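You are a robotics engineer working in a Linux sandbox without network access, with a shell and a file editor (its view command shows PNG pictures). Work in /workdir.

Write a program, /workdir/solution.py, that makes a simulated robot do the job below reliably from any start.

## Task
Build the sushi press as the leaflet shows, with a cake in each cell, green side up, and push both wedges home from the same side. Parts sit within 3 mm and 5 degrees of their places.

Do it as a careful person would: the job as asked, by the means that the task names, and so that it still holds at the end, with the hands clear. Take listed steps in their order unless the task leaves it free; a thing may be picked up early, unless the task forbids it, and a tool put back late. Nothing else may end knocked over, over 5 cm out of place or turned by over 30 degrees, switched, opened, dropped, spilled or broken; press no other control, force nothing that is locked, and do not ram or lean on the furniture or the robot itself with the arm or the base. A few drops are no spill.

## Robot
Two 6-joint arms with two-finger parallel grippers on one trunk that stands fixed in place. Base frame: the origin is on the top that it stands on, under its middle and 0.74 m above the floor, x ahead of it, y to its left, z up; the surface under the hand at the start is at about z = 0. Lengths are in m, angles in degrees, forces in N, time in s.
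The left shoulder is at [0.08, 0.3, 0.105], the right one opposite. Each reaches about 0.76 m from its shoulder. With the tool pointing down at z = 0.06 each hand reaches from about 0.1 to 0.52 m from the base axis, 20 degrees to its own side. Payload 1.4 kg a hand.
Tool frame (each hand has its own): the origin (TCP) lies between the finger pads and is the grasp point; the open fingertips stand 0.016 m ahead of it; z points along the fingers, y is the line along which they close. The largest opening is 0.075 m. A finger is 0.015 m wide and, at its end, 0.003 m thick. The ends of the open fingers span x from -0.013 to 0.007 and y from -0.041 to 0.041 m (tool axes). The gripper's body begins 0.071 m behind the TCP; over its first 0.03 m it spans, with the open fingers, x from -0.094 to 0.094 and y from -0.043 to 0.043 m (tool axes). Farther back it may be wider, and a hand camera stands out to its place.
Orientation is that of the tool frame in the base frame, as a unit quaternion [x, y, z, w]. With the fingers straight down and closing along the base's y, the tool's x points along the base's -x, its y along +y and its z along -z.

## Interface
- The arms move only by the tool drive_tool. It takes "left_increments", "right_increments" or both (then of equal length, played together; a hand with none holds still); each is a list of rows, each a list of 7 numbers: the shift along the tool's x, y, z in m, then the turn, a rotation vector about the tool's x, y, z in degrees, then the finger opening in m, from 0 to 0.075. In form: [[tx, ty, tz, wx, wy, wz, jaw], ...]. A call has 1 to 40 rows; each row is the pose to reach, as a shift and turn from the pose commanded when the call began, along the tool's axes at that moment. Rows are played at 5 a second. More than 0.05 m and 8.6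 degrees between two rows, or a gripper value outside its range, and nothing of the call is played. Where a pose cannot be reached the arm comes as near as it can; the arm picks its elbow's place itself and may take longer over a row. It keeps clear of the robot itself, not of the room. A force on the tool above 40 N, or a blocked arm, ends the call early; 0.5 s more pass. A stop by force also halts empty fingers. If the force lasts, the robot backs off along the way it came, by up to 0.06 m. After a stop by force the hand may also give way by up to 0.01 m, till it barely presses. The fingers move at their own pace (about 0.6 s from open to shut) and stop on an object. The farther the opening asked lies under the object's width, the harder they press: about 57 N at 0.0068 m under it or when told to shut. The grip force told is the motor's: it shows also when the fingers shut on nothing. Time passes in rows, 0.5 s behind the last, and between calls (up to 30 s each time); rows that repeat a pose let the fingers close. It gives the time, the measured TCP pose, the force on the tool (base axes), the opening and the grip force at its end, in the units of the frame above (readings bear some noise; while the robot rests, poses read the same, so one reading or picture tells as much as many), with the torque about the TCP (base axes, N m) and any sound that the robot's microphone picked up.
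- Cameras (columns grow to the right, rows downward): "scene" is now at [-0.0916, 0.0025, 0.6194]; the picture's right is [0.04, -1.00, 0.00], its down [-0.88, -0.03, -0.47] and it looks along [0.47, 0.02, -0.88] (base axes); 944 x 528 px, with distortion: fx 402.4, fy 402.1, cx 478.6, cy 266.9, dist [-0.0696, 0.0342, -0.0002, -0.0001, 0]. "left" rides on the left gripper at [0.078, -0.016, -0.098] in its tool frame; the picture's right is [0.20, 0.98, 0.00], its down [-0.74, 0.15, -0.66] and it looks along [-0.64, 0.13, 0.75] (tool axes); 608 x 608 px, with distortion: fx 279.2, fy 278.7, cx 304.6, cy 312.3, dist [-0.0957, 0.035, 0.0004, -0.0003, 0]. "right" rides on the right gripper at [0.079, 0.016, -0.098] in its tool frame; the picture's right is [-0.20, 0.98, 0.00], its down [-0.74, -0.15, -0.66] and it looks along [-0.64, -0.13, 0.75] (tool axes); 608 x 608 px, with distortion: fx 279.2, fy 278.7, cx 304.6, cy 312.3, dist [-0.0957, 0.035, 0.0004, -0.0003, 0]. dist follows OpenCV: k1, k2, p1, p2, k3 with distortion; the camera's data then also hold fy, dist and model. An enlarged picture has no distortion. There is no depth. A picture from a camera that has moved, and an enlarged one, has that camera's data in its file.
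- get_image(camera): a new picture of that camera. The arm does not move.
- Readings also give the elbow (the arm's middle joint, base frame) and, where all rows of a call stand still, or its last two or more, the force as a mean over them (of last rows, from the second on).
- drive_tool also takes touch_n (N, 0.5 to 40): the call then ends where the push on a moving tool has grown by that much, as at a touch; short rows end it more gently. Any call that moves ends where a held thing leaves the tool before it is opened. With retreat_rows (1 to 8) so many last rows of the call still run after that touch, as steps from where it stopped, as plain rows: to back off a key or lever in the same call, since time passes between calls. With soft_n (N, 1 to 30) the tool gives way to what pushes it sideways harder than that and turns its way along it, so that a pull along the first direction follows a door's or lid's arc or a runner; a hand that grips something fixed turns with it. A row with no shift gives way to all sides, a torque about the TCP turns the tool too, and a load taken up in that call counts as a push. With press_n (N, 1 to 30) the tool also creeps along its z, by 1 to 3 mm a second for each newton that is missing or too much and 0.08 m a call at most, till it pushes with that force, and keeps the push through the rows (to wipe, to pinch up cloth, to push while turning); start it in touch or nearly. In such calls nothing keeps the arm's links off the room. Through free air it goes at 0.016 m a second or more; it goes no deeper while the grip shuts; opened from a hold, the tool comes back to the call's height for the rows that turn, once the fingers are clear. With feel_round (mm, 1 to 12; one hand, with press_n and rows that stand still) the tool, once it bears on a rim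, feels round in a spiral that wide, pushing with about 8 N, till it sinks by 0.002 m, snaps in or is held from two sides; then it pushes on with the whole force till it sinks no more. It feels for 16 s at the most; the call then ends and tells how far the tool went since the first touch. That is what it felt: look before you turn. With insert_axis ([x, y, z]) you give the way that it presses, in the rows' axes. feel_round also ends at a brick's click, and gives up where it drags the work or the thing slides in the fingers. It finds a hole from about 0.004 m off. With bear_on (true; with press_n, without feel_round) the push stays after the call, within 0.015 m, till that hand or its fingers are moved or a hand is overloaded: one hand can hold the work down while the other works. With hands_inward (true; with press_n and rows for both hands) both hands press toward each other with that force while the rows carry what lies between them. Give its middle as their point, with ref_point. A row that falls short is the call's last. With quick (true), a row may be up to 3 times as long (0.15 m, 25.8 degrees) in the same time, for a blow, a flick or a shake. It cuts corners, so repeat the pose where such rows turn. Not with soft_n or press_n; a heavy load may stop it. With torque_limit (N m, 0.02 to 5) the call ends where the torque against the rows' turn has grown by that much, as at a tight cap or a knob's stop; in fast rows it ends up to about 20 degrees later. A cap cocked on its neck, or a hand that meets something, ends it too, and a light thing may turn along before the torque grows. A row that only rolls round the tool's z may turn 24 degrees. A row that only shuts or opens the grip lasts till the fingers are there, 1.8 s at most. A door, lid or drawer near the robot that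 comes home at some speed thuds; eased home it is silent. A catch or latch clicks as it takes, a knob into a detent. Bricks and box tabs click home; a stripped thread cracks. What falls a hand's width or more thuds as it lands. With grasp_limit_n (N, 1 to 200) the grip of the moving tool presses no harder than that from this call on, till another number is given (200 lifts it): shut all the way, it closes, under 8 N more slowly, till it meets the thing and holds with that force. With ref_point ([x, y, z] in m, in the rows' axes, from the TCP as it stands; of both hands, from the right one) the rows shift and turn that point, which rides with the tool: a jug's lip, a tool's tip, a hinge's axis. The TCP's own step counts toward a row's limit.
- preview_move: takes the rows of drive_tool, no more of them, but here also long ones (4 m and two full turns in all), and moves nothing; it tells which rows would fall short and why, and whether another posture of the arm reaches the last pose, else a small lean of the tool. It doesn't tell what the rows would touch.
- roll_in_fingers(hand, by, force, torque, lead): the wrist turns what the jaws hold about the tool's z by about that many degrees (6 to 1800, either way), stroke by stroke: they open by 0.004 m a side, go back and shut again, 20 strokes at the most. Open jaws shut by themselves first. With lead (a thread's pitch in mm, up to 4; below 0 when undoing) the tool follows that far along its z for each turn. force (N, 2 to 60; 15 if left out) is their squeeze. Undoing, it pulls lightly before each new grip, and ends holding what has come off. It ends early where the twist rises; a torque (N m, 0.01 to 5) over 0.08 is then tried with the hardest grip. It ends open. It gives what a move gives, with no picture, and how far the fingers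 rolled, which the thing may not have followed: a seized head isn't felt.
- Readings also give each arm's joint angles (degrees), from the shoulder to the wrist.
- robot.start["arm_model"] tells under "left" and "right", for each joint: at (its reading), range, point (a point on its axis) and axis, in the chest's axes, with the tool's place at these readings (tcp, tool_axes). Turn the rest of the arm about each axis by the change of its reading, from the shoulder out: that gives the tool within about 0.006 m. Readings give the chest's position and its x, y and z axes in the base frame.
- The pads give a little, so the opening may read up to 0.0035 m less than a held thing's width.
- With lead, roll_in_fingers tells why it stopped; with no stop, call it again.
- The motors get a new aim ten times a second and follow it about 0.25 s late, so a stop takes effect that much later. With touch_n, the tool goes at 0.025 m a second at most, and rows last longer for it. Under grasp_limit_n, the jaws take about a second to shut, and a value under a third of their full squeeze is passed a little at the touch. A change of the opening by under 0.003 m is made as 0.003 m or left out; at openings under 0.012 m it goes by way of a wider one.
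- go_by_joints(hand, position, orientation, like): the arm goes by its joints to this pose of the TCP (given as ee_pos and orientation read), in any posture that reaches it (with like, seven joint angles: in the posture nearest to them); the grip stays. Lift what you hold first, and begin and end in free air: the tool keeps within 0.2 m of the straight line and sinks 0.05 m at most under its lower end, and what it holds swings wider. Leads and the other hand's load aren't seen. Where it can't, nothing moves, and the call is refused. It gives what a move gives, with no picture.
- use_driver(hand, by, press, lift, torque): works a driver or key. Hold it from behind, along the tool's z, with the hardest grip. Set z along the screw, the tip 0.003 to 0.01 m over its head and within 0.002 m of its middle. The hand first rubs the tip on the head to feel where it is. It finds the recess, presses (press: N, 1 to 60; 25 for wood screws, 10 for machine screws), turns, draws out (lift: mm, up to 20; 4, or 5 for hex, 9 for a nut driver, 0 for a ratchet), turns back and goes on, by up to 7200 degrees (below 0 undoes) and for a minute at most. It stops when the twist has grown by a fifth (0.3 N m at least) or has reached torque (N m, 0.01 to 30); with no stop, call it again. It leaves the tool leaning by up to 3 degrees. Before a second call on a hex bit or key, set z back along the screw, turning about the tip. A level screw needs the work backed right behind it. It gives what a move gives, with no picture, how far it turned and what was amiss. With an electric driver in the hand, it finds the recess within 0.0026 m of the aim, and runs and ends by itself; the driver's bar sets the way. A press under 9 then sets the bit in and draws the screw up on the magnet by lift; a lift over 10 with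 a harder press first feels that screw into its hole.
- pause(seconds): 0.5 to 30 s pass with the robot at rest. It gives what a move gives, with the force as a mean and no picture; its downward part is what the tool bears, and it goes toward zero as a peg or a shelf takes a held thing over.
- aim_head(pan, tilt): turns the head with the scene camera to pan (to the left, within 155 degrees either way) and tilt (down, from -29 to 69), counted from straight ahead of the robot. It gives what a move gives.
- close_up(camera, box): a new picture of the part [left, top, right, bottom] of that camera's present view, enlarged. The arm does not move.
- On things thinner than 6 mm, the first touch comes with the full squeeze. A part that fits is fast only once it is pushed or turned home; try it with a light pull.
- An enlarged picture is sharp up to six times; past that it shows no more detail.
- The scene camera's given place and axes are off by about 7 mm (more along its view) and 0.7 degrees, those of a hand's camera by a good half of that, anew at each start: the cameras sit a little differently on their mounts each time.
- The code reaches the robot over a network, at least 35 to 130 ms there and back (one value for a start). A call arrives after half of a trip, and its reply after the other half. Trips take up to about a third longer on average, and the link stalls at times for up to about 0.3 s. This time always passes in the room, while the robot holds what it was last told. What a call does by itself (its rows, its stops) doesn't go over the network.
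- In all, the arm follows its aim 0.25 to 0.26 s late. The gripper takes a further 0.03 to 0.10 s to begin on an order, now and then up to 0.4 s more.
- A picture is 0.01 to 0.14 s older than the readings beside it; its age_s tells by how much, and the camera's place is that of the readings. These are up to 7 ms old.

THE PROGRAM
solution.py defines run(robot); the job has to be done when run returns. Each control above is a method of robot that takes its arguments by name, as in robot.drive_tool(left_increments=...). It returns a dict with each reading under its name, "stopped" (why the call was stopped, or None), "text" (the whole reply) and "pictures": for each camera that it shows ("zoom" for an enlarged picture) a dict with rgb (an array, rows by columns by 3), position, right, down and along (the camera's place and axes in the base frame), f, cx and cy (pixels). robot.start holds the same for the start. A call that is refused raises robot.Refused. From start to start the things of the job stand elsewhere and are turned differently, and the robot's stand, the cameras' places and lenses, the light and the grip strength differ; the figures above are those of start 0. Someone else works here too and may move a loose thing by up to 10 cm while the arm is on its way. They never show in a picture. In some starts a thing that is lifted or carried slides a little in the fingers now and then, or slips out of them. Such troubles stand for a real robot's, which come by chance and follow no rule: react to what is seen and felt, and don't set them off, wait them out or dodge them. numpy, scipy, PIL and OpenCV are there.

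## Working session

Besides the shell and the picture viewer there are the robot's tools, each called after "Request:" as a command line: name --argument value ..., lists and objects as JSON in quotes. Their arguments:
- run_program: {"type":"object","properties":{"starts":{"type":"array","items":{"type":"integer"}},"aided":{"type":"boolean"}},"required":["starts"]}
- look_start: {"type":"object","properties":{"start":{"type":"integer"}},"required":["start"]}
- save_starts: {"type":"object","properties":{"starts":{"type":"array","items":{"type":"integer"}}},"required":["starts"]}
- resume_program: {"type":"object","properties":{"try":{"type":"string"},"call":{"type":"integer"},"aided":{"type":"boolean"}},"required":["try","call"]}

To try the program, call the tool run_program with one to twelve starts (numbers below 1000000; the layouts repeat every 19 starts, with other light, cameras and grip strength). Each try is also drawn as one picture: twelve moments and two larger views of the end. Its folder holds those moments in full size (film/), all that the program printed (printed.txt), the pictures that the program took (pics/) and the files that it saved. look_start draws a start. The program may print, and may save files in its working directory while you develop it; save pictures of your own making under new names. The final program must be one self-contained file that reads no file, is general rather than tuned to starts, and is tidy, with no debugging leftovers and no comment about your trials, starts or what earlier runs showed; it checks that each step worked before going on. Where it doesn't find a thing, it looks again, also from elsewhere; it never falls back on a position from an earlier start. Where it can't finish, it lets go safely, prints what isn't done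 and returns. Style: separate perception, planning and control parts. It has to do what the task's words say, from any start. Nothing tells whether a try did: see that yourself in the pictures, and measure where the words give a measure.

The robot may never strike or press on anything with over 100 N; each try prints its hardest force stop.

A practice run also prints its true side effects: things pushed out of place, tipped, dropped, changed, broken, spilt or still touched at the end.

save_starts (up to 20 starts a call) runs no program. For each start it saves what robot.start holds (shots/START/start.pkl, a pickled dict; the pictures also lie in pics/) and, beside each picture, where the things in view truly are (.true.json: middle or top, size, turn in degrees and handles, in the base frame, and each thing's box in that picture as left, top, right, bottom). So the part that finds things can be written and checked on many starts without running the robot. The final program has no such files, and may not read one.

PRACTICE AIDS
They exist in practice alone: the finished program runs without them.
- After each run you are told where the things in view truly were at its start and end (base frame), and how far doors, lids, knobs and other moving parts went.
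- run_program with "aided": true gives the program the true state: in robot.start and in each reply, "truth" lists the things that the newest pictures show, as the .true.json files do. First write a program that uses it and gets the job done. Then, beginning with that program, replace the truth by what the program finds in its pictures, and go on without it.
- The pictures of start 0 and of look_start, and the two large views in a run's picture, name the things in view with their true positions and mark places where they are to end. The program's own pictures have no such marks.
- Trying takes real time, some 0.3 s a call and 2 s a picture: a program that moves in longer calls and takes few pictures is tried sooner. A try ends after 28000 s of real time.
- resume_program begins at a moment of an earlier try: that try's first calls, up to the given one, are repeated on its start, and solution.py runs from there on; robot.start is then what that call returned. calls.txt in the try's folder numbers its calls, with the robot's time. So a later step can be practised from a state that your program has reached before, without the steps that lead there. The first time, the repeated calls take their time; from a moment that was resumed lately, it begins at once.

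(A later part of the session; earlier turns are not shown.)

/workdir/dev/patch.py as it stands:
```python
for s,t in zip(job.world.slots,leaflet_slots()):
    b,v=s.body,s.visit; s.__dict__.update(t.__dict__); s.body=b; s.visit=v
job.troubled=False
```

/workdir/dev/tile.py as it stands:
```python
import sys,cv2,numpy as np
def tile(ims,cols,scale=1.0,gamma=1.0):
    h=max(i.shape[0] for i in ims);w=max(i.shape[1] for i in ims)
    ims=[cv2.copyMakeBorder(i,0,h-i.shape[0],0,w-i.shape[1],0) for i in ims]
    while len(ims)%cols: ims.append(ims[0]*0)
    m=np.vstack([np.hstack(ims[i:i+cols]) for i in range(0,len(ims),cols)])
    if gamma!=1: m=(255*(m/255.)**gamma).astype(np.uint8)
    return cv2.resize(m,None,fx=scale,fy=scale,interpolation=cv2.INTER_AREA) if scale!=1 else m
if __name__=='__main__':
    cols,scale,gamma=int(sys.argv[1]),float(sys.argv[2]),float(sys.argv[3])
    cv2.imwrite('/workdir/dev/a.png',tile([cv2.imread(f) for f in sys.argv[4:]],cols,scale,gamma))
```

```bash
cd /workdir && cat src/36_eyes.py
```

```text
# ======================================================================================
# Perception: taking pictures and keeping the world up to date
# ======================================================================================
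SURE, GOOD, FAIR, POOR = 0.7, 0.52, 0.45, 0.35


def box_round(lens, camera, points, margin):
    """The box of a camera's plain picture that holds the points and a margin (m) round them."""
    points = (np.asarray(points)[:, None] + margin * np.vstack([np.eye(3), -np.eye(3)])).reshape(-1, 3)
    local = apply(inverse(camera), points)
    flat = np.clip(local[:, :2] / np.maximum(local[:, 2:], 0.02), -1.4, 1.4)
    square = np.minimum((flat ** 2).sum(1, keepdims=True), 2.0)
    bent = flat * (1 + lens['dist'][0] * square + lens['dist'][1] * square ** 2)
    pixels = bent * lens['f'] + (lens['cx'], lens['cy'])
    size = np.array(lens['rgb'].shape[1::-1])
    span = size * np.clip((np.ptp(np.clip(pixels, 0, size), axis=0) / size).max(), 0.22, 1)
    middle = (np.clip(pixels, 0, size).min(0) + np.clip(pixels, 0, size).max(0)) / 2
    corner = np.clip(middle - span / 2, 0, size - span)
    return [int(v) for v in np.r_[corner, corner + span]]


def carried_over(covariance, source, target):
    """The covariance of one frame's pose as felt in another frame."""
    A = adjoint(inverse(target) @ source)
    return A @ covariance @ A.T


def seat_priors(slot, base, fall):
    """The ways in which a part may lie after it was let go that far out of its slot, the right one first."""
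    body, home = slot.body, slot.body.T
    if body.kind == 'wedge':
        tipped = home @ shift(y=-10.75 * MM) @ turn(X, 6 * DEG) @ shift(y=7 * MM)
        return [Prior(body, spread((0.7, slack, 0.25), (tilt, 1, 1.5)), T)
                for T, slack, tilt in ((home, 2.5, 0.4), (tipped, 4, 1.2), (tipped @ shift(y=-10 * MM), 7, 3))]
    twist, middle = min(4.0, 0.15 / body.shape.radius), pose(body.shape.centre)
    priors = [Prior(body, spread(2 + out / (4 * MM), twist + out / (3 * MM), middle), moved(home, out * base.T[:3, 2]))
              for out in dict.fromkeys((0.0, fall / 2, fall))]
    if body.kind == 'cake':
        tumbles = [turn(axis, angle * DEG) for axis in (X, Y) for angle in (30, -30, 60, -60, 90, -90)] + [OVERTURNED]
        priors += [Prior(body, spread(4, 8, middle), home @ lying('cake', tumble)) for tumble in tumbles]
    return priors + [Prior(body, priors[0].covariance, T) for T in body.look_alikes()]


def toppled_priors(body, home):
    """The ways in which a long wall may lean or lie after it was pushed over in its groove."""
    middle, edge = pose(body.shape.centre), (FLOOR_TOP - SLAB_TOP) * MM
    over = [shift(y=-s * 5 * MM, z=edge) @ turn(X, s * lean * DEG) @ shift(y=s * 5 * MM, z=-sunk * MM)
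            for s in (1, -1) for lean, sunk in ((90, 11), (90, 4), (60, 6), (35, 6), (18, 6))]
    off = [shift(y=-s * out * MM, z=(height - SLAB_TOP) * MM) @ turn(X, s * lean * DEG) @ inverse(middle)
           for s in (1, -1) for lean, out, height in ((130, 38, 18), (120, 43, 15), (150, 33, 21))]
    return [Prior(body, spread((3, 4, 2), (8, 1, 1), middle), home @ T) for T in over + off]


class Eyes:
    """Takes pictures and fits the world and the arms' calibrations to them."""

    def __init__(self, rig, arms, world):
        self.rig, self.arms, self.world = rig, arms, world
        self.lenses, self.whites = rig.robot.start['pictures'], {}
        self.scene = self.scene_prior = None

    def _picture(self, name, camera=None, points=None, margin=0.0):
        lens = self.lenses[name]
        box = [0, 0, *lens['rgb'].shape[1::-1]] if points is None else box_round(lens, camera.T, points, margin)
        return self.rig.call('close_up', camera=name, box=box)['pictures']['zoom']

    def _classified(self, name, view, whole):
        """Whole pictures tell the colour of the table in this camera, by which materials are told apart."""
        whites = self.whites.setdefault(name, [])
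        white = view.table_colour() if whole and len(whites) < 3 else None
        if white is not None:
            whites.append(white)
        colours = np.array(whites or [np.full(3, np.median(view.coarse))])
        view.classify(np.median(colours / colours[:, 1:2], axis=0) * np.median(colours[:, 1]), self.world.bodies)
        return view

    def aim_head(self, pan):
        self.rig.call('aim_head', pan=float(pan), tilt=58.0)
        self.scene = None

    def scene_view(self, points=None, margin=0.0):
        picture = self._picture('scene', self.scene, points, margin)
        if self.scene is None:
            self.scene = Node(told_pose(picture))
            self.scene_prior = Prior(self.scene, spread((5, 5, 8), 0.6))
        screens = [node for arm in self.arms.values() for node in arm.nodes()]
        return self._classified('scene', View(picture, self.scene, screens, 4 * MM), points is None)

    def hand_view(self, arm, points=None, margin=0.0, hiders=()):
        picture = self._picture(arm.side, arm.camera, points, margin)
        arm.update(told_pose(picture) @ inverse(arm.calibration.told_mount))
        screens = arm.nodes()
        for node in screens[len(LINKS):]:
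            node.ride_on(arm.camera)
        screens = [*screens[:2], *screens[len(LINKS):-1], *hiders]
        view = View(picture, arm.camera, screens, (1.2 if arm.calibrated else 4) * MM, True)
        return self._classified(arm.side, view, points is None)

    def _learn(self, arm, covariance):
        arm.calibration.learn(arm.q, arm.camera.T, covariance)

    def _expect(self, arm):
        mean, covariance = arm.calibration.expected_camera(arm.q)
        return Prior(arm.camera, covariance, mean)

    # ---------------------------------------------------------------- the scene camera
    def find_base(self):
        """Finds the base in the whole scene picture."""
        view = self.scene_view()
        zone = self.world.zone() if self.world.home is not None else ((0.1, 0.6), (-0.45, 0.45))
        seated = self.world.press()[1:] if self.world.of_kind('base') else []
        found = search({'base': 1}, [view], [], zone, 0.25 if seated else 0.4)
        if not found:
            return None
        T = max((found[0].T @ flip for flip in symmetries('base')), key=lambda T: T[0, 1])
        if self.world.home is None:
            self.world.bodies.append(found[0])
            self.world.home = T[:3, 3] * (1, 1, 0)
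        self.world.base.T = T
        return view

    def _follow_press(self, views, parts):
        """Fits the press near its place by some parts of it; gives the agreement, or None if they are hidden."""
        base = self.world.base
        views = views or [self.scene_view(base.corners(), 10 * MM)]
        before, pairs = base.T, [(view, body) for view in views for body in parts]
        prior = Prior(base, base.level_spread((2, 2, 0.01), (0.01, 0.01, 1)))
        share, number, _ = locate(pairs, self.world.bodies, prior, 2)
        if share < POOR or number < 150 or np.abs(apply(before, base.shape.corners) - base.corners()).max() < 1.5 * MM:
            base.T = before
        return share if number >= 150 else None

    def check_press(self, views=None):
        """Follows the press in the scene camera, and searches for it if it shows poorly; True if it has been moved."""
        base, press = self.world.base, self.world.press()
        before, share = base.T, self._follow_press(views, press)
        if share is not None and share < GOOD:
            near = base.T
            rival = self.find_base() and self._follow_press(views, press)
            if not rival or rival < max(share + 0.05, FAIR):
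                base.T = near
                if share < POOR and (self._follow_press(views, [base]) or 0) < GOOD:
                    raise Trouble('the press is not to be seen')
        return np.abs(apply(before, base.shape.corners) - base.corners()).max() > 4 * MM

    def toppled_walls(self, views=None):
        """The slots whose long wall no longer shows in its groove. Once the cross walls are all in, none can fall."""
        world, slots = self.world, []
        for slot in world.slots:
            if slot.kind == 'long wall' and slot.body and world.next_slot('divider'):
                views, body = views or [self.scene_view(world.base.corners(), 10 * MM)], slot.body
                prior = Prior(body, spread(0.7, 0.5))
                share, number, _ = locate([(view, body) for view in views], world.bodies, prior, 3)
                world.seat(slot, body)
                if share < POOR and number > 120:
                    slots.append(slot)
        return slots

    def _find_toppled(self, views):
        """Looks for a missing long wall in the press or leaning on it, where it doesn't stand out by its colour."""
        world = self.world
        for slot in world.slots:
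            if slot.kind == 'long wall' and slot.visit and not slot.body and world.missing([slot.kind]):
                body, fits = Body(slot.kind, np.eye(4)), []
                for prior in toppled_priors(body, slot.poses(world.base)[0]):
                    body.T = prior.mean
                    share = locate([(view, body) for view in views], world.bodies + [body], prior, 4)[0]
                    fits.append((share - times_refuted(body, world.refuted) / 10, len(fits), body.T))
                share, _, body.T = max(fits)
                if share > GOOD:
                    world.bodies.append(body)

    def survey(self, wide=None):
        """Looks the whole table over with the scene camera: forgets what has moved and searches for what is missing."""
        world, first = self.world, wide is not None
        (near, far), (right, left) = world.zone() * (1, 0.97) + ((0.06, 0), (0.04, 0))
        x, y = (near + far) / 2 - 0.04, world.home[1]
        views = [self.scene_view([(a, b, 0) for a in xs for b in ys], 10 * MM)
                 for xs in ((near, x), (x, far)) for ys in ((right + 0.08, y), (y, left - 0.08))]
        views.append(wide or self.scene_view())
        if first:
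            self._level_scene(views)
        else:
            self.check_press(views)
        for slot in self.toppled_walls(views):
            print(f'The {slot.name} has fallen over.')
            for other in world.slots:
                if other is slot or (other.body and other.kind in CROSS_WALLS):
                    world.unseat(other)
        for body in world.loose() + ([] if first else world.of_kind(*BOARDS)):
            traces = trace_all([(view, body) for view in views], world.bodies, 5)
            share, number = agreement(traces, 2.5)
            if share < FAIR and number >= 25:
                world.bodies.remove(body)
        self._find_toppled(views)
        for kinds in SEARCH_ROUNDS[1:]:
            self._search(kinds, views, 0.4 if kinds == BOARDS else 0.47)
            if first and kinds == BOARDS:
                self._level_scene(views)
                self._find_leaflet(views)
                for view in views:
                    view.classify(view.white, world.bodies)
        if first:
            self._level_scene(views)
        return views[-1]

    def _search(self, kinds, views, least):
        """Searches for the missing things of some kinds; again after a find, which may have outshone others."""
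        world, zone, found = self.world, self.world.zone() + ((0, 0), (0.03, -0.03)), True
        while found and world.missing(kinds):
            total = sum(world.missing(kinds).values())
            wanted = dict.fromkeys(kinds, total) if kinds == CROSS_WALLS else world.missing(kinds)
            found = search(wanted, views, world.bodies, zone, least, world.refuted)[:total]
            world.bodies += found
            if kinds == CROSS_WALLS:
                self._gauge(found, views)

    def _gauge(self, walls, views, weight=1.0):
        """End walls and dividers differ only in thickness, so each is fitted as both."""
        for wall in walls:
            others = [body for body in self.world.bodies if body is not wall]
            thick, thin = (rate(Body(kind, wall.T), views, others, self.world.ground(), 0.0) for kind in CROSS_WALLS)
            wall.thickness += weight * (thick.agreement - thin.agreement)
        self.world.sort_cross_walls()

    def _level_scene(self, views):
        """Corrects the scene camera's pose so that the things found lie flat on the table."""
        world, things = self.world, [body for body in self.world.bodies if body.kind != 'leaflet']
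        pairs = [(view, body) for view in views for body in things]
        for reach in (6, 4):
            priors = [(world.ground() if body.kind in RESTS else Ground([])).resting_prior(body, 20, 5)
                      for body in things]
            refine(pairs, world.bodies, priors + [self.scene_prior], reach)
        for body in world.of_kind('base', *BOARDS):
            body.T = Ground([]).resting_prior(body, 1, 1).mean

    def _find_leaflet(self, views):
        """The leaflet stands behind the press; where it isn't made out, the arms keep further off."""
        leaflet = Body('leaflet', pose(self.world.home + (0.16, 0, 0)))
        prior = Prior(leaflet, spread((18, 18, 1), (0.3, 1, 4)))
        if locate([(view, leaflet) for view in views], self.world.bodies + [leaflet], prior, 5)[0] < GOOD:
            leaflet.T = moved(prior.mean, -0.02 * X)
        self.world.bodies.append(leaflet)

    # ---------------------------------------------------------------- the hands' cameras
    def fit_press(self, arm, views, without=None):
        """Finds where the hand's camera is against the press; False if the press doesn't show as it should."""
        pairs = [(view, body) for view in views for body in self.world.press() if body is not without]
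        before, prior = arm.camera.T, self._expect(arm)
        play = carried_over(spread((1.5, 1.5, 0.5), 0.3), self.world.base.T, before)
        wider = Prior(arm.camera, prior.covariance + play, prior.mean)
        share, number, _ = locate(pairs, self.world.bodies, wider, 3 if arm.calibrated else 8)
        if share < (POOR if arm.calibrated else FAIR) or number < 100:
            arm.camera.T = before
            return False
        self._learn(arm, refine(pairs, self.world.bodies, [prior], 4)[1][arm.camera])
        return True

    def fit_pushed_press(self, arm, view):
        """The same for a press that the hand may have shifted or tilted, from which the arm must not learn."""
        prior, play = self._expect(arm), spread((1.5, 4, 0.5), (1.2, 0.2, 1.2))
        prior = Prior(arm.camera, prior.covariance + carried_over(play, self.world.base.T, arm.camera.T), arm.camera.T)
        return locate([(view, body) for body in self.world.press()], self.world.bodies, prior, 5)[0] > POOR

    def _likeliest(self, view, priors, handicap, enough=1.0):
        """Fits a body from each prior, unless the first agrees well enough; gives the best one's agreement and number.

        Rice is full of edges, so a cake is judged by its green and its grains as well.
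        """
        body, fits = priors[0].node, []
        for prior in priors:
            body.T = prior.mean
            share, number, _ = locate([(view, body)], self.world.bodies, prior, 4)
            share *= number / (number + 5)
            green = view.green_match(self.world.bodies) if body.kind == 'cake' else 0.0
            grain = view.grain_match(body)
            merit = share + green + grain - handicap * bool(fits) - 0.002 * prior.cost()
            fits.append((merit, share, len(fits), body.T))
            if grain > 0.45 or (fits[0][1] > enough and body.kind != 'cake'):
                break
        _, share, which, body.T = max(fits, key=lambda fit: fit[0])
        return share, which

    def fit_held(self, arm, view, first=False):
        """Finds how the held part sits in the fingers: as taken, or slid between the pads. False if it doesn't show.

        The first look also tells where the pads are, which a hard part then keeps to.
        """
        body, taken = arm.held, arm.camera.T @ arm.held_at
        pads, off = inverse(taken) @ arm.tool() @ PAD, 1.0 if first or body.kind == 'cake' else 0.4
        guesses = [(0, (0.7, 1.2 * off, 0.7), (off, 1, off)), (0, (6, 1.5 * off, 6), (1.5 * off, 10, 1.5 * off))]
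        if body.kind == 'cake':
            squeezed = min(1.0, round(arm.width() / arm.held_width, 2))
            body.shape = squashed_cake(int(np.abs(pads[:3, 1]).argmax()), squeezed)
            guesses += [(tip, (4, 1.5, 4), (1.5, 10, 1.5)) for tip in (25, -25, 50, -50)]
        priors = [Prior(body, spread(shifts, turns, pads), taken @ pads @ turn(Y, tip * DEG) @ inverse(pads))
                  for tip, shifts, turns in guesses]
        share, slid = self._likeliest(view, priors, 0.04 if body.kind in ('long wall', *CROSS_WALLS) else 0.08)
        seen = share > (FAIR if slid else POOR)
        if not seen:
            body.T = taken
        elif body.kind == 'cake' and (not slid or view.grain_match(body) > 0.3):
            arm.held_at, body.grain = body.local, view.grain_of(body)
        elif (first or slid) and share > GOOD:
            arm.held_at = body.local
        return seen

    def fit_offered(self, taker, giver):
        """Finds where one hand is against the part that the other holds, which makes up for the errors of both arms."""
        body, view = giver.held, self.hand_view(taker, giver.held.corners(), 20 * MM, giver.nodes())
        before = taker.camera.T
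        play = (self._expect(taker).covariance + carried_over(self._expect(giver).covariance, giver.camera.T, before)
                + carried_over(spread(1.5, 0.5), body.T, before))
        share, number, _ = locate([(view, body)], self.world.bodies, Prior(taker.camera, play), 5)
        if share > FAIR and number > 40:
            taker.calibration.pin(taker.q, taker.camera.T)
        else:
            taker.camera.T = before

    def fit_bar_ends(self, bar):
        """Shifts the bar along itself to where the scene camera shows its ends, which the hand's camera misses."""
        before, view, bodies = bar.T, self.scene_view(bar.corners(), 30 * MM), self.world.bodies
        locate([(view, bar)], bodies, Prior(bar, spread((0.3, 3, 3), 1.2)), 2)
        bar.T = before @ end_shift(bar, [view], bodies, 100 * MM)
        share, number, _ = locate([(view, bar)], bodies, Prior(bar, spread((5, 2, 2), 1)), 4)
        bar.T = before @ shift(x=(inverse(before) @ bar.T)[0, 3] * (share > GOOD and number > 60))

    def learn_from_grip(self, arm, grip):
        """The part's faces lie against the pads, which shows where the camera is on the hand."""
        mount = inverse(arm.held.T @ grip.square) @ arm.camera.T
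        arm.calibration.learn_mount(mount, spread((50, 0.5, 50), (1, 30, 1), inverse(mount) @ PAD))
        arm.calibration.pin(arm.q, arm.camera.T)

    def fit_loose(self, arm, body):
        """Finds a loose part near where it should be, from close by; False if it isn't there."""
        world, view = self.world, self.hand_view(arm, body.corners(), 22 * MM)
        camera_prior, fits = self._expect(arm), []
        if body.kind == 'bar':
            self.fit_bar_ends(body)
        elif body.kind in CROSS_WALLS:
            self._gauge([body], [view], 2.0)
        for T in [body.T] + body.look_alikes():
            body.T = T
            prior = world.ground().resting_prior(body, 2, 2)
            play = carried_over(camera_prior.covariance, arm.camera.T, T)
            play = play + spread(1.5, min(4.0, 0.1 / body.shape.radius))
            share, number, _ = locate([(view, body)], world.bodies, Prior(body, prior.covariance + play), 5)
            fits.append((support(share, number) * (0.95 if fits else 1), share, number, prior, body.T))
        body.support, share, number, prior, body.T = max(fits, key=lambda fit: fit[0])
        body.agreement, best = share, body
        if share < SURE:
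            best = aslant(body, [view], [other for other in world.bodies if other is not body])
        if best.agreement < SURE - 0.1 * (body.kind != 'wedge'):
            best = max(best, self._search_near(body, [view], 40 * MM) or best, key=lambda rival: rival.agreement)
        if best.agreement > share + 0.03:
            body.T = best.T
            return True
        if share < GOOD or number < 40:
            return False
        before = arm.camera.T, body.T
        traces, covariances = refine([(view, body)], world.bodies, [camera_prior, prior], 4)
        if camera_prior.cost() + prior.cost() < 25 and agreement(traces)[0] > share - 0.15:
            self._learn(arm, covariances[arm.camera])
        else:
            arm.camera.T, body.T = before
        return True

    def _search_near(self, body, views, reach):
        others = [b for b in self.world.bodies if b is not body]
        found = search({body.kind: 1}, views, others, body.middle()[:2, None] + (-reach, reach))
        return found[0] if found else None

    def find_again(self, arm, body):
        """Searches the hand's whole picture for a part that has gone from its place; forgets it if it isn't there."""
        found = self._search_near(body, [self.hand_view(arm)], 0.14)
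        if found:
            body.T = found.T
        else:
            self.world.forget(body)

    def fit_seated(self, arm, slot, fall):
        """Finds a part that was let go that far out of its slot; False if it doesn't show near there."""
        body, base = slot.body, self.world.base
        view = self.hand_view(arm, body.corners(), 30 * MM)
        self.fit_press(arm, [view], without=body)
        home = body.T
        if body.kind == 'bar':
            self.fit_bar_ends(body)
        handicap, enough = 0.12 if body.kind == 'cake' else 0.04, 1.0 if body.kind == 'wedge' else SURE
        share, _ = self._likeliest(view, seat_priors(slot, base, fall), handicap, enough)
        others = [other for other in self.world.bodies if other is not body]
        seen = share > (GOOD + 0.05 if body.kind == 'bar' else FAIR)
        seen &= body.kind != 'cake' or view.green_match(self.world.bodies) > view.green_match(others)
        if not seen:
            body.T = home
        return seen

    def search_missing(self, arm):
        """Searches the hand's whole picture for whatever is missing; gives the view."""
        view = self.hand_view(arm)
        for kinds in SEARCH_ROUNDS[2:]:
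            self._search(kinds, [view], 0.5)
        return view
```

```bash
cd /workdir && python3 dev/tile.py 3 0.7 1.0 runs/057_start71/ov/154_038_held.jpg runs/057_start71/ov/160_039_held.jpg runs/057_start71/ov/163_040_held.jpg runs/057_start71/ov/163_041_press.jpg runs/057_start71/ov/173_046_survey.jpg runs/057_start71/ov/177_047_held.jpg; awk '{n=substr($3,2)+0} n>=174 && n<=260' runs/057_start71/dev.txt | grep -v "^ *[0-9]* *[0-9]* #[0-9]*       [a-z]* *[a-z]* *q" | cut -c1-200 | head -60
```

```text
 655  430 #177     held True 0.82/196 moved [ 3.   0.1  0.2 -0.1 -5.5  0.8] w 8.7 err [-2.1  4.7 -0.1] yaw -151/-151 tilt 6/6
 690  445 #180     held True 0.89/193 moved [-0.2  0.   0.1  0.1 -0.1  0.1] w 8.7 err [0.4 5.2 0.5] yaw -150/-150 tilt 0/1
 692  448 #183       drive left 4 [-3.3  0.4 17.8] {'touch_n': 5.0} F [-0.6  2.   0.8] w 8.7 stopped in row 4 (left hand): the force on the tool changed by as much  
 693  450 #184       drive left 2 [-0.5 -0.3  2.8] {'touch_n': 8.0} F [0.1 0.9 5.8] w 8.7   
 693  451 #184     feel_to left 2.8 [-1.6  0.1  2.3] 0.2 deg
 706  468 #195     check False 0.68/3751 [0. 0. 0. 0. 0. 0.]
 737  468 #195   survey: missing {'long wall': 1, 'wedge': 1} cam [-0.4 -1.7 -3.9  0.3  0.3 -0.2]
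 744  484 #198     sweep missing {'long wall': 1, 'wedge': 1}
 748  491 #202     sweep missing {'long wall': 1, 'wedge': 1}
 753  497 #206     sweep missing {'long wall': 1, 'wedge': 1}
 760  506 #212     sweep missing {'long wall': 1, 'wedge': 1}
 767  519 #217     sweep missing {'long wall': 1, 'wedge': 1}
 782  542 #227     sweep missing {'long wall': 1, 'wedge': 1}
 794  548 #231     sweep missing {'long wall': 1}
 801  565 #236     sweep missing {'long wall': 1}
 804  569 #239     sweep missing {'long wall': 1}
 813  585 #245     sweep missing {'long wall': 1}
 825  608 #253     sweep missing {'long wall': 1}
 825  608 #253 !! The near long wall: a long wall is not to be found.
```

View /workdir/dev/a.png

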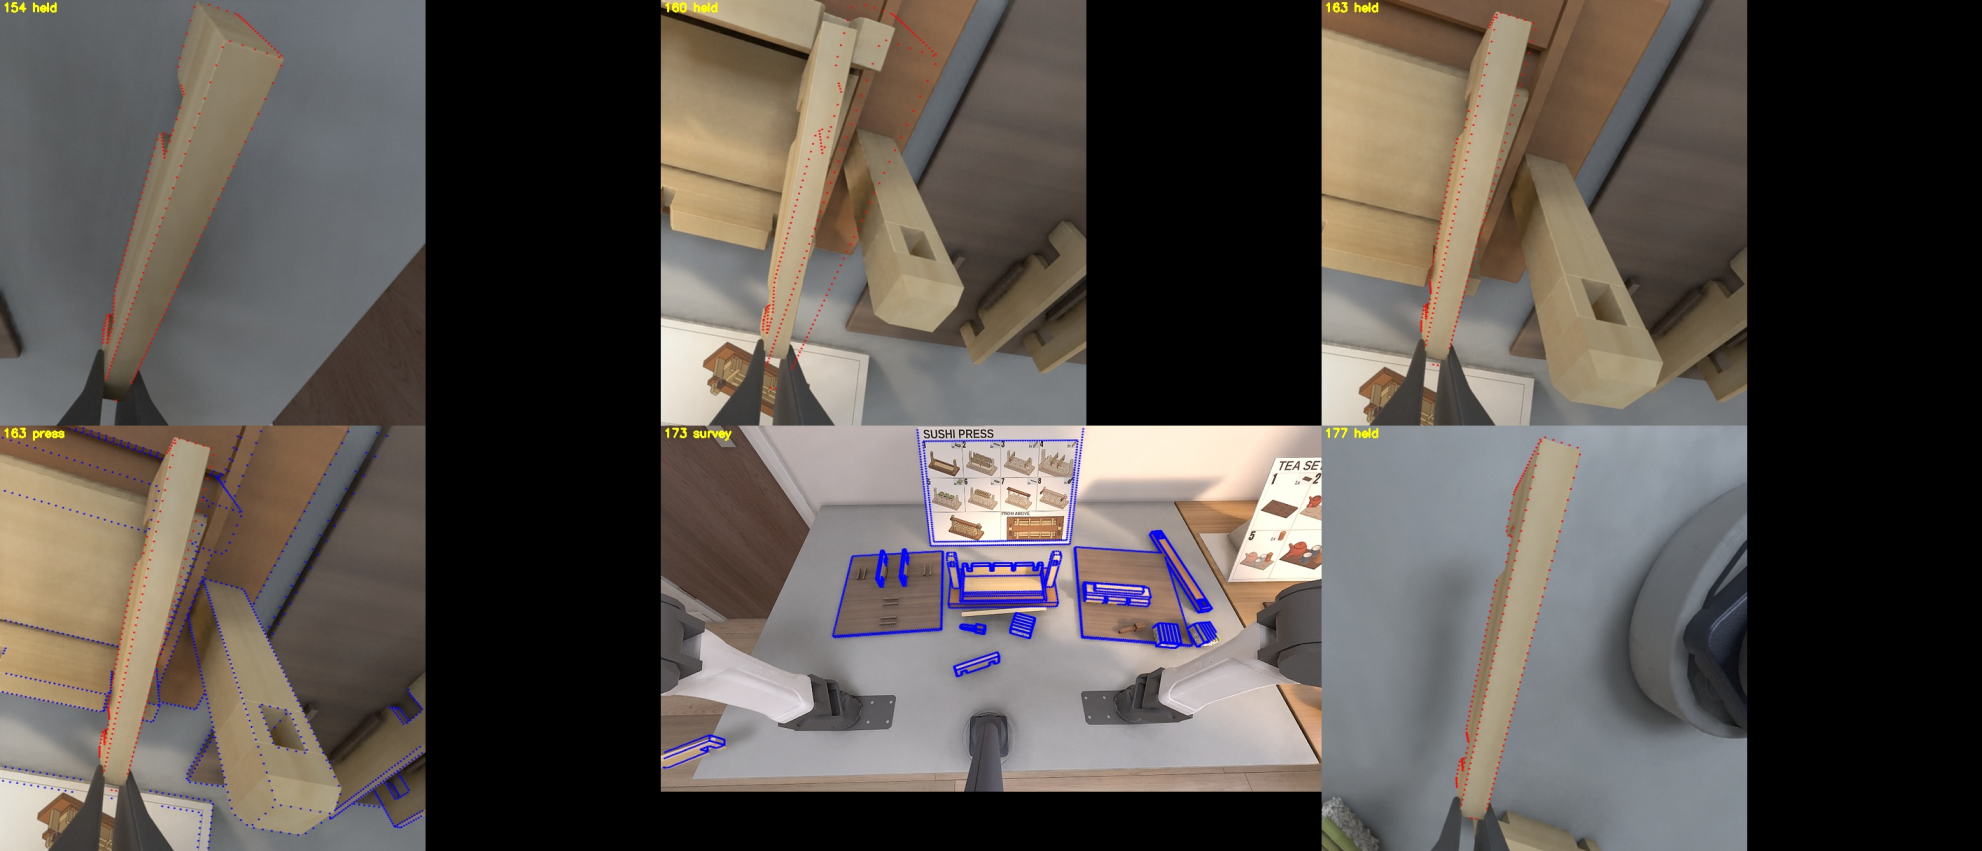

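```bash
cd /workdir && cat dev/off.py; cat dev/tail.py | sed -n 1,200p
```

```text
# offline access to the snapshots of a run with the present code
import sys,os,glob,pickle; sys.path.insert(0,'/workdir')
os.environ['REPLAY']='1'; os.makedirs('/tmp/off',exist_ok=True); os.system('rm -rf /tmp/off/ov'); os.chdir('/tmp/off')
for f in sorted(glob.glob('/workdir/src/*.py'))+['/workdir/dev/tail.py']: exec(compile(open(f).read(),f,'exec'))
from dev.pics import *; from dev.tile import tile
_SNAP[0]=False; _log=sys.stdout
class Fake:
    def __init__(s,calls): s.calls=calls
    def close_up(s,**kw):
        _n[0]+=1; c=s.calls[_n[0]-s.first]; assert c[0]=='close_up',c[0]
        _truth[0]=c[2].get('truth') or _truth[0]
        return dict(c[2],pictures={'zoom':pic(c)})
    class Refused(Exception): pass
def states(run,tags,pick=lambda n:True,start=''):
    d=sorted(glob.glob('/workdir/runs/%s*%s'%(run,start)))[0]; calls=load(run,start); fake=Fake(calls); sn=_snaps(d)
    fake.first=sn[0][0] if calls[0][2]['time_s']>0 else 0
    for n,tag,data in sn:
        if tag in tags.split() and pick(n):
            job,extra,truth=_unsnap(data,fake); _job[0]=job; _truth[0]=truth; _n[0]=n-(tag in('fit_held','fit_press'))
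            yield n,tag,job,extra
def show(files,cols=4,scale=.62): cv2.imwrite('/workdir/dev/a.png',tile([cv2.imread(f) for f in files],cols,scale))

# ---------------- dev harness ----------------
import pickle,time,traceback,sys,os
np.set_printoptions(precision=1,suppress=True,linewidth=200)
_log=open('dev.txt','w'); _t0=time.time(); _n=[0]; _job=[None]; _truth=[[]]; _pic=[0]
_NAMES={'sushi press base':'base','long mould wall':'long wall','thick end wall':'end wall','thin divider':'divider','knotweed sushi cake':'cake','pressing lid':'lid','cross bar':'bar','wedge':'wedge','sushi mould board':'mould board','sushi cake board':'cake board'}
def L(*a):
    print('%4.0f %4.0f #%d'%(time.time()-_t0,_job[0].rig.readings.get('time_s',0) if _job[0] else 0,_n[0]),*a,file=_log,flush=True)
def _tw(T): return to_twist(T)/np.r_[[MM]*3,[DEG]*3]
_still={}
def _watch(truth):
    for t in truth:
        if t['name'] in _NAMES and 'board' not in t['name'] and 'base' not in t['name']: continue
        if 'bowl' in t['name']: continue
        c=np.array(t.get('centre',t.get('top',[0,0,0])),float); s=_still.setdefault(t['name'],[c,c])
        if np.linalg.norm(c-s[1])>3*MM: L('!! TRUE MOVE',t['name'],(c-s[1])/MM); s[1]=c
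class _Robot:
    def __init__(s,r):
        s.r=r; s.start=r.start; s.Refused=r.Refused; s.f=None if os.environ.get('REPLAY') else open('calls.pkl','wb'); s.save('start',{},r.start); _truth[0]=r.start.get('truth',[])
    def save(s,name,kw,rep):
        if s.f is None: return
        rep=dict(rep); rep['pictures']={k:dict(p,rgb=cv2.imencode('.png',np.ascontiguousarray(p['rgb']),[cv2.IMWRITE_PNG_COMPRESSION,1])[1]) for k,p in (rep.get('pictures') or {}).items()}
        pickle.dump((name,kw,rep),s.f); s.f.flush()
    def __getattr__(s,name):
        def f(**kw):
            rep=getattr(s.r,name)(**kw); _n[0]+=1; s.save(name,kw,rep)
            if rep.get('truth'): _truth[0]=rep['truth']; _watch(rep['truth'])
            if name=='drive_tool':
                side='left' if 'left_increments' in kw else 'right'
                snd=[l for l in rep.get('text','').split('\n') if 'sound' in l.lower() or 'heard' in l.lower()]
                if rep['stopped'] or snd or 'touch_n' in kw or 'short' in rep.get('text',''): L('      drive',side,len(kw[side+'_increments']),np.array(kw[side+'_increments'][-1][:3])/MM,{k:v for k,v in kw.items() if 'incr' not in k},'F',np.array(rep[side+'_contact_force']),'w %.1f'%(rep[side+'_gripper_width']/MM),(rep['stopped'] or '')[:70],snd or '','SHORT' if 'short' in rep.get('text','') else '')
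            return rep
        return f
def _err(b):
    ts=[t for t in _truth[0] if _NAMES.get(t['name'])==b.kind]
    if not ts: return ''
    t=min(ts,key=lambda t:np.linalg.norm(b.middle()-t['centre']))
    return 'err %s yaw %.0f/%.0f tilt %.0f/%.0f'%((b.middle()-t['centre'])/MM,math.atan2(b.T[1,0],b.T[0,0])/DEG,t['yaw'],math.acos(min(1,b.T[2,2]))/DEG,t['tilt'])
def _true_off(slot,w):
    ts=[t for t in _truth[0] if _NAMES.get(t['name'])==slot.kind]; bs=[t for t in _truth[0] if t['name']=='sushi press base']
    if not ts or not bs: return ''
    c=np.array(bs[0]['centre'])*(1,1,0); B=max((pose(c)@turn(Z,bs[0]['yaw']*DEG+k) for k in (0,math.pi)),key=lambda T:T[0,1])
    o=min((apply(inverse(B),t['centre'])-apply(slot.local,SHAPES[slot.kind].centre) for t in ts),key=np.linalg.norm)
    return 'TRUE %s'%(o/MM)
def _draw(views,bodies,tag):
    for view in views:
        im=np.ascontiguousarray((255*(view.rgb[...,::-1]/255)**.75).astype(np.uint8))
        for b in bodies:
            if not view.shows(b): continue
            t=Trace(view,b,_job[0].world.bodies,most=500)
            for u in view.project(apply(b.T,t.points)): cv2.circle(im,tuple(np.round(u*16).astype(int)),12,(255,0,0) if b.carrier is not view.camera else (0,0,255),-1,cv2.LINE_AA,4)
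        cv2.putText(im,'%d %s'%(_n[0],tag),(4,16),0,.55,(0,255,255),2)
        os.makedirs('ov',exist_ok=True); _pic[0]+=1; cv2.imwrite('ov/%03d_%03d_%s.jpg'%(_n[0],_pic[0],tag),im)
def _wrap(cls,name,after=None,before=None):
    f=getattr(cls,name)
    def g(s,*a,**k):
        c=before(s,*a,**k) if before else None
        r=f(s,*a,**k)
        if after: after(s,r,c,*a,**k)
        return r
    setattr(cls,name,g)
_last=[None]; _views=[]
_locate=locate
def locate(*a,**k):
    r=_locate(*a,**k); _last[0]='%.2f/%d'%r[:2]; return r
_wrap(Eyes,'hand_view',lambda s,r,c,*a,**k:_views.append(r) or _views.__delitem__(slice(0,-5)))
_wrap(Eyes,'scene_view',lambda s,r,c,*a,**k:_views.append(r) or _views.__delitem__(slice(0,-5)))
def _a(s,r,c,arm,views,without=None):
    L('    press',arm.side,r,_last[0],'cam moved',_tw(inverse(c)@arm.camera.T),'mount',arm.calibration.state[12:15]/MM,'sd',np.sqrt(np.diag(arm.calibration.covariance)[12:15])/MM)
    if without is None: _draw(views,s.world.bodies,'press')
_wrap(Eyes,'fit_press',_a,lambda s,arm,*a,**k:arm.camera.T)
def _a(s,r,c,arm,view,**k):
    P=inverse(arm.tool()@PAD); L('    held',r,_last[0],'moved',_tw(P@arm.held.T@inverse(P@c)),'w %.1f'%(arm.width()/MM),_err(arm.held))
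    _draw([view],[arm.held],'held')
_wrap(Eyes,'fit_bar_ends',lambda s,r,c,b:(L('    ends',_last[0],(b.middle()-c)/MM,_err(b),'base',_err(s.world.base)),_draw(_views[-1:],[b],'ends')),lambda s,b:b.middle())
_wrap(Eyes,'fit_held',_a,lambda s,arm,view,**k:arm.held.T)
def _a(s,r,c,arm,body):
    L('    loose',body.kind,r,_last[0],'moved',_tw(inverse(c[0])@body.T),'cam',_tw(inverse(c[1])@arm.camera.T),_err(body)); _draw(_views[-1:],s.world.bodies,'loose')
_wrap(Eyes,'fit_loose',_a,lambda s,arm,body:(body.T,arm.camera.T))
def _a(s,r,c,arm,slot,fall):
    o,a=slot.offset(s.world.base,slot.body); L('    seated',r,_last[0],o/MM,_true_off(slot,s.world),'%.1f deg'%(a/DEG),_err(slot.body)); _draw(_views[-1:],s.world.bodies,'seated')
_wrap(Eyes,'fit_seated',_a)
_wrap(Eyes,'fit_pushed_press',lambda s,r,c,arm,view:(L('    pushed',r,_last[0],'wedge by',(arm.held.middle()-c)/MM),_draw([view],s.world.bodies,'pushed')),lambda s,arm,view:arm.held.middle())
_wrap(Eyes,'check_press',lambda s,r,c,*a:L('    check moved' if r else '    check',r,_last[0],_tw(inverse(c)@s.world.base.T)),lambda s,*a:s.world.base.T)
def _a(s,r,c,*a):
    L('  survey: missing',s.world.missing(COUNTS),'cam',_tw(inverse(s.scene_prior.mean)@s.scene.T))
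    for b in s.world.bodies: L('      %-11s q%.2f'%(b.kind,b.quality),b.middle()/MM,'tilt %.0f'%(math.acos(min(1,b.T[2,2]))/DEG),_err(b))
    _draw(_views[-5:],s.world.bodies,'survey')
_wrap(Eyes,'survey',_a)
_wrap(Eyes,'search_missing',lambda s,r,c,arm:(L('    sweep missing',s.world.missing(RESTS)),_draw([r],s.world.bodies,'sweep')))
_wrap(Eyes,'find_again',lambda s,r,c,arm,b:(L('    find again',b in s.world.bodies,b.middle()/MM,_err(b)),_draw(_views[-1:],s.world.bodies,'again')))
def _v(v): return v and '%s w%.0f tilt %.0f %s jaw %.0f g%.1f c%.1f drop %s at %s'%(v.side,v.grip.width/MM,math.acos(min(1,-v.T[2,2]))/DEG,'cam-low' if v.T[2,0]<-.1 else 'cam-high' if v.T[2,0]>.1 else '',v.jaw/MM,getattr(v.grip,'cost',0),v.cost,v.drop,v.T[:3,3]/MM)
_choose=choose_part
def choose_part(w,c,slot):
    r=_choose(w,c,slot); L('PICK',slot.name,r and _v(r[1]),r and (r[1].grip.askew/DEG if r[1].grip.askew.any() else '')); return r
_wrap(Router,'next_visit',lambda s,r,c,*a:L('PUT',_v(r),*(('HANDOVER to',_v(r.taker)) if r and r.taker else ())))
_wrap(Eyes,'fit_offered',lambda s,r,c,t,g:(L('    offered',_last[0],'hand by',(t.tool()[:3,3]-c)/MM,_err(g.held)),_draw(_views[-1:],[g.held],'offered')),lambda s,t,g:t.tool()[:3,3])
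_wrap(Arm,'feel_to',lambda s,r,c,T,f:L('    feel_to left %.1f'%(r/MM),(s.tool()[:3,3]-T[:3,3])/MM,'%.1f deg'%(distance(s.tool(),T)[1]/DEG)))
_wrap(Arm,'set_jaw',lambda s,r,c,jaw,**k:k and L('    shut',k,'w %.1f'%(s.width()/MM),'N',s.rig.readings[s.side+'_gripper_force']))
_wrap(Job,'__init__',lambda s,r,c,*a:_job.__setitem__(0,s))
import io
class _P(pickle.Pickler):
    def persistent_id(s,o):
        if isinstance(o,Shape): return next((k for k,v in SHAPES.items() if v is o),'cake')
        if isinstance(o,_Robot): return '@robot'
        if isinstance(o,type) and globals().get(o.__name__) is o: return '@'+o.__name__
        if isinstance(o,np.ndarray) and o.dtype==np.uint8 and o.ndim==3: return ('rgb',o.shape)
def _unsnap(data,robot):
    class U(pickle.Unpickler):
        def persistent_load(s,k):
            return np.broadcast_to(np.uint8(0),k[1]) if isinstance(k,tuple) else robot if k=='@robot' else globals()[k[1:]] if k[0]=='@' else SHAPES[k]
    return U(io.BytesIO(data)).load()
def _snap(tag,*extra):
    b=io.BytesIO(); _P(b).dump((_job[0],extra,_truth[0]))
    with open('snaps.pkl','ab') as f: pickle.dump((_n[0],tag,b.getvalue()),f)
def _snaps(d):
    f=open(d+'/snaps.pkl','rb'); out=[]
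    while True:
        try: out.append(pickle.load(f))
        except EOFError: return out
_SNAP=[True]
for _name in ('fit_loose','find_again','fit_seated','fit_held','fit_press'):
    _wrap(Eyes,_name,None,lambda s,arm,*a,_name=_name,**k:_SNAP[0] and _snap(_name,arm,*[x for x in a if not isinstance(x,(View,list))]))
for _name in ('pick','put'):
    _wrap(Job,_name,None,lambda s,*a,_name=_name:_SNAP[0] and _snap(_name,*a))
_print=print
def print(*a,**k):
    _print(*a,**k)
    if not k: L('!!',*a)
    if not k and sys.exc_info()[0] not in (None,Trouble): _print('UNEXPECTED',traceback.format_exc()[-900:]); L('!! UNEXPECTED',traceback.format_exc()[-900:])
_run=run; _Job=Job
def run(robot):
    global Job
    robot=_Robot(robot)
    if robot.start['time_s']>0:
        d,n=open('/workdir/dev/resume.txt').read().split(); _n[0]=int(n)
        job,extra,_=_unsnap([x for x in _snaps(d) if x[0]==int(n)][-1][2],robot); _job[0]=job
        Job.__new__=lambda c,*a:job; Job.__init__=lambda s,r:None; Job.prepare=lambda s:None
        if os.path.exists('/workdir/dev/patch.py'): 
            g=dict(globals(),job=job,extra=extra); exec(open('/workdir/dev/patch.py').read(),g)
            if g.get('STOP'): return
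    try: _run(robot)
    except Exception: print(traceback.format_exc()[-1500:])
    L('end')
    try: _judge(robot)
    except Exception: print(traceback.format_exc()[-600:])
def _judge(robot):
    if not _truth[0]: return
    robot.get_image(camera='scene'); w=_job[0].world; bad=[]; out=[]
    bs=[t for t in _truth[0] if t['name']=='sushi press base'][0]
    B=max((pose(np.array(bs['centre'])*(1,1,0))@turn(Z,bs['yaw']*DEG+k) for k in (0,math.pi)),key=lambda T:T[0,1])
    for slot in w.slots:
        ts=[t for t in _truth[0] if _NAMES.get(t['name'])==slot.kind]
        if slot.kind=='cake': ts=[t for t in ts if np.linalg.norm(apply(inverse(B),t['centre'])-apply(slot.local,SHAPES['cake'].centre))<25*MM]
        if not ts and slot.kind=='cake' and slot.body: continue
        if not ts: bad.append(slot.name+' unseen'); continue
        o,t=min((((apply(inverse(B),t['centre'])-apply(slot.local,SHAPES[slot.kind].centre))/MM,t) for t in ts),key=lambda x:np.linalg.norm(x[0]))
        if np.linalg.norm(o)>(7 if slot.kind=='cake' else 2.9) or t['tilt']>4: bad.append('%s %s t%d'%(slot.name,o.round(),t['tilt']))
        if slot.kind=='wedge': out.append(round(o[1],1))
    print('JUDGE','FAIL '+'; '.join(bad)[:300] if bad else 'OK','wedges',*out,{k:((v[1]-v[0])/MM).round().tolist() for k,v in _still.items() if np.linalg.norm(v[1]-v[0])>3*MM} or '')
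```

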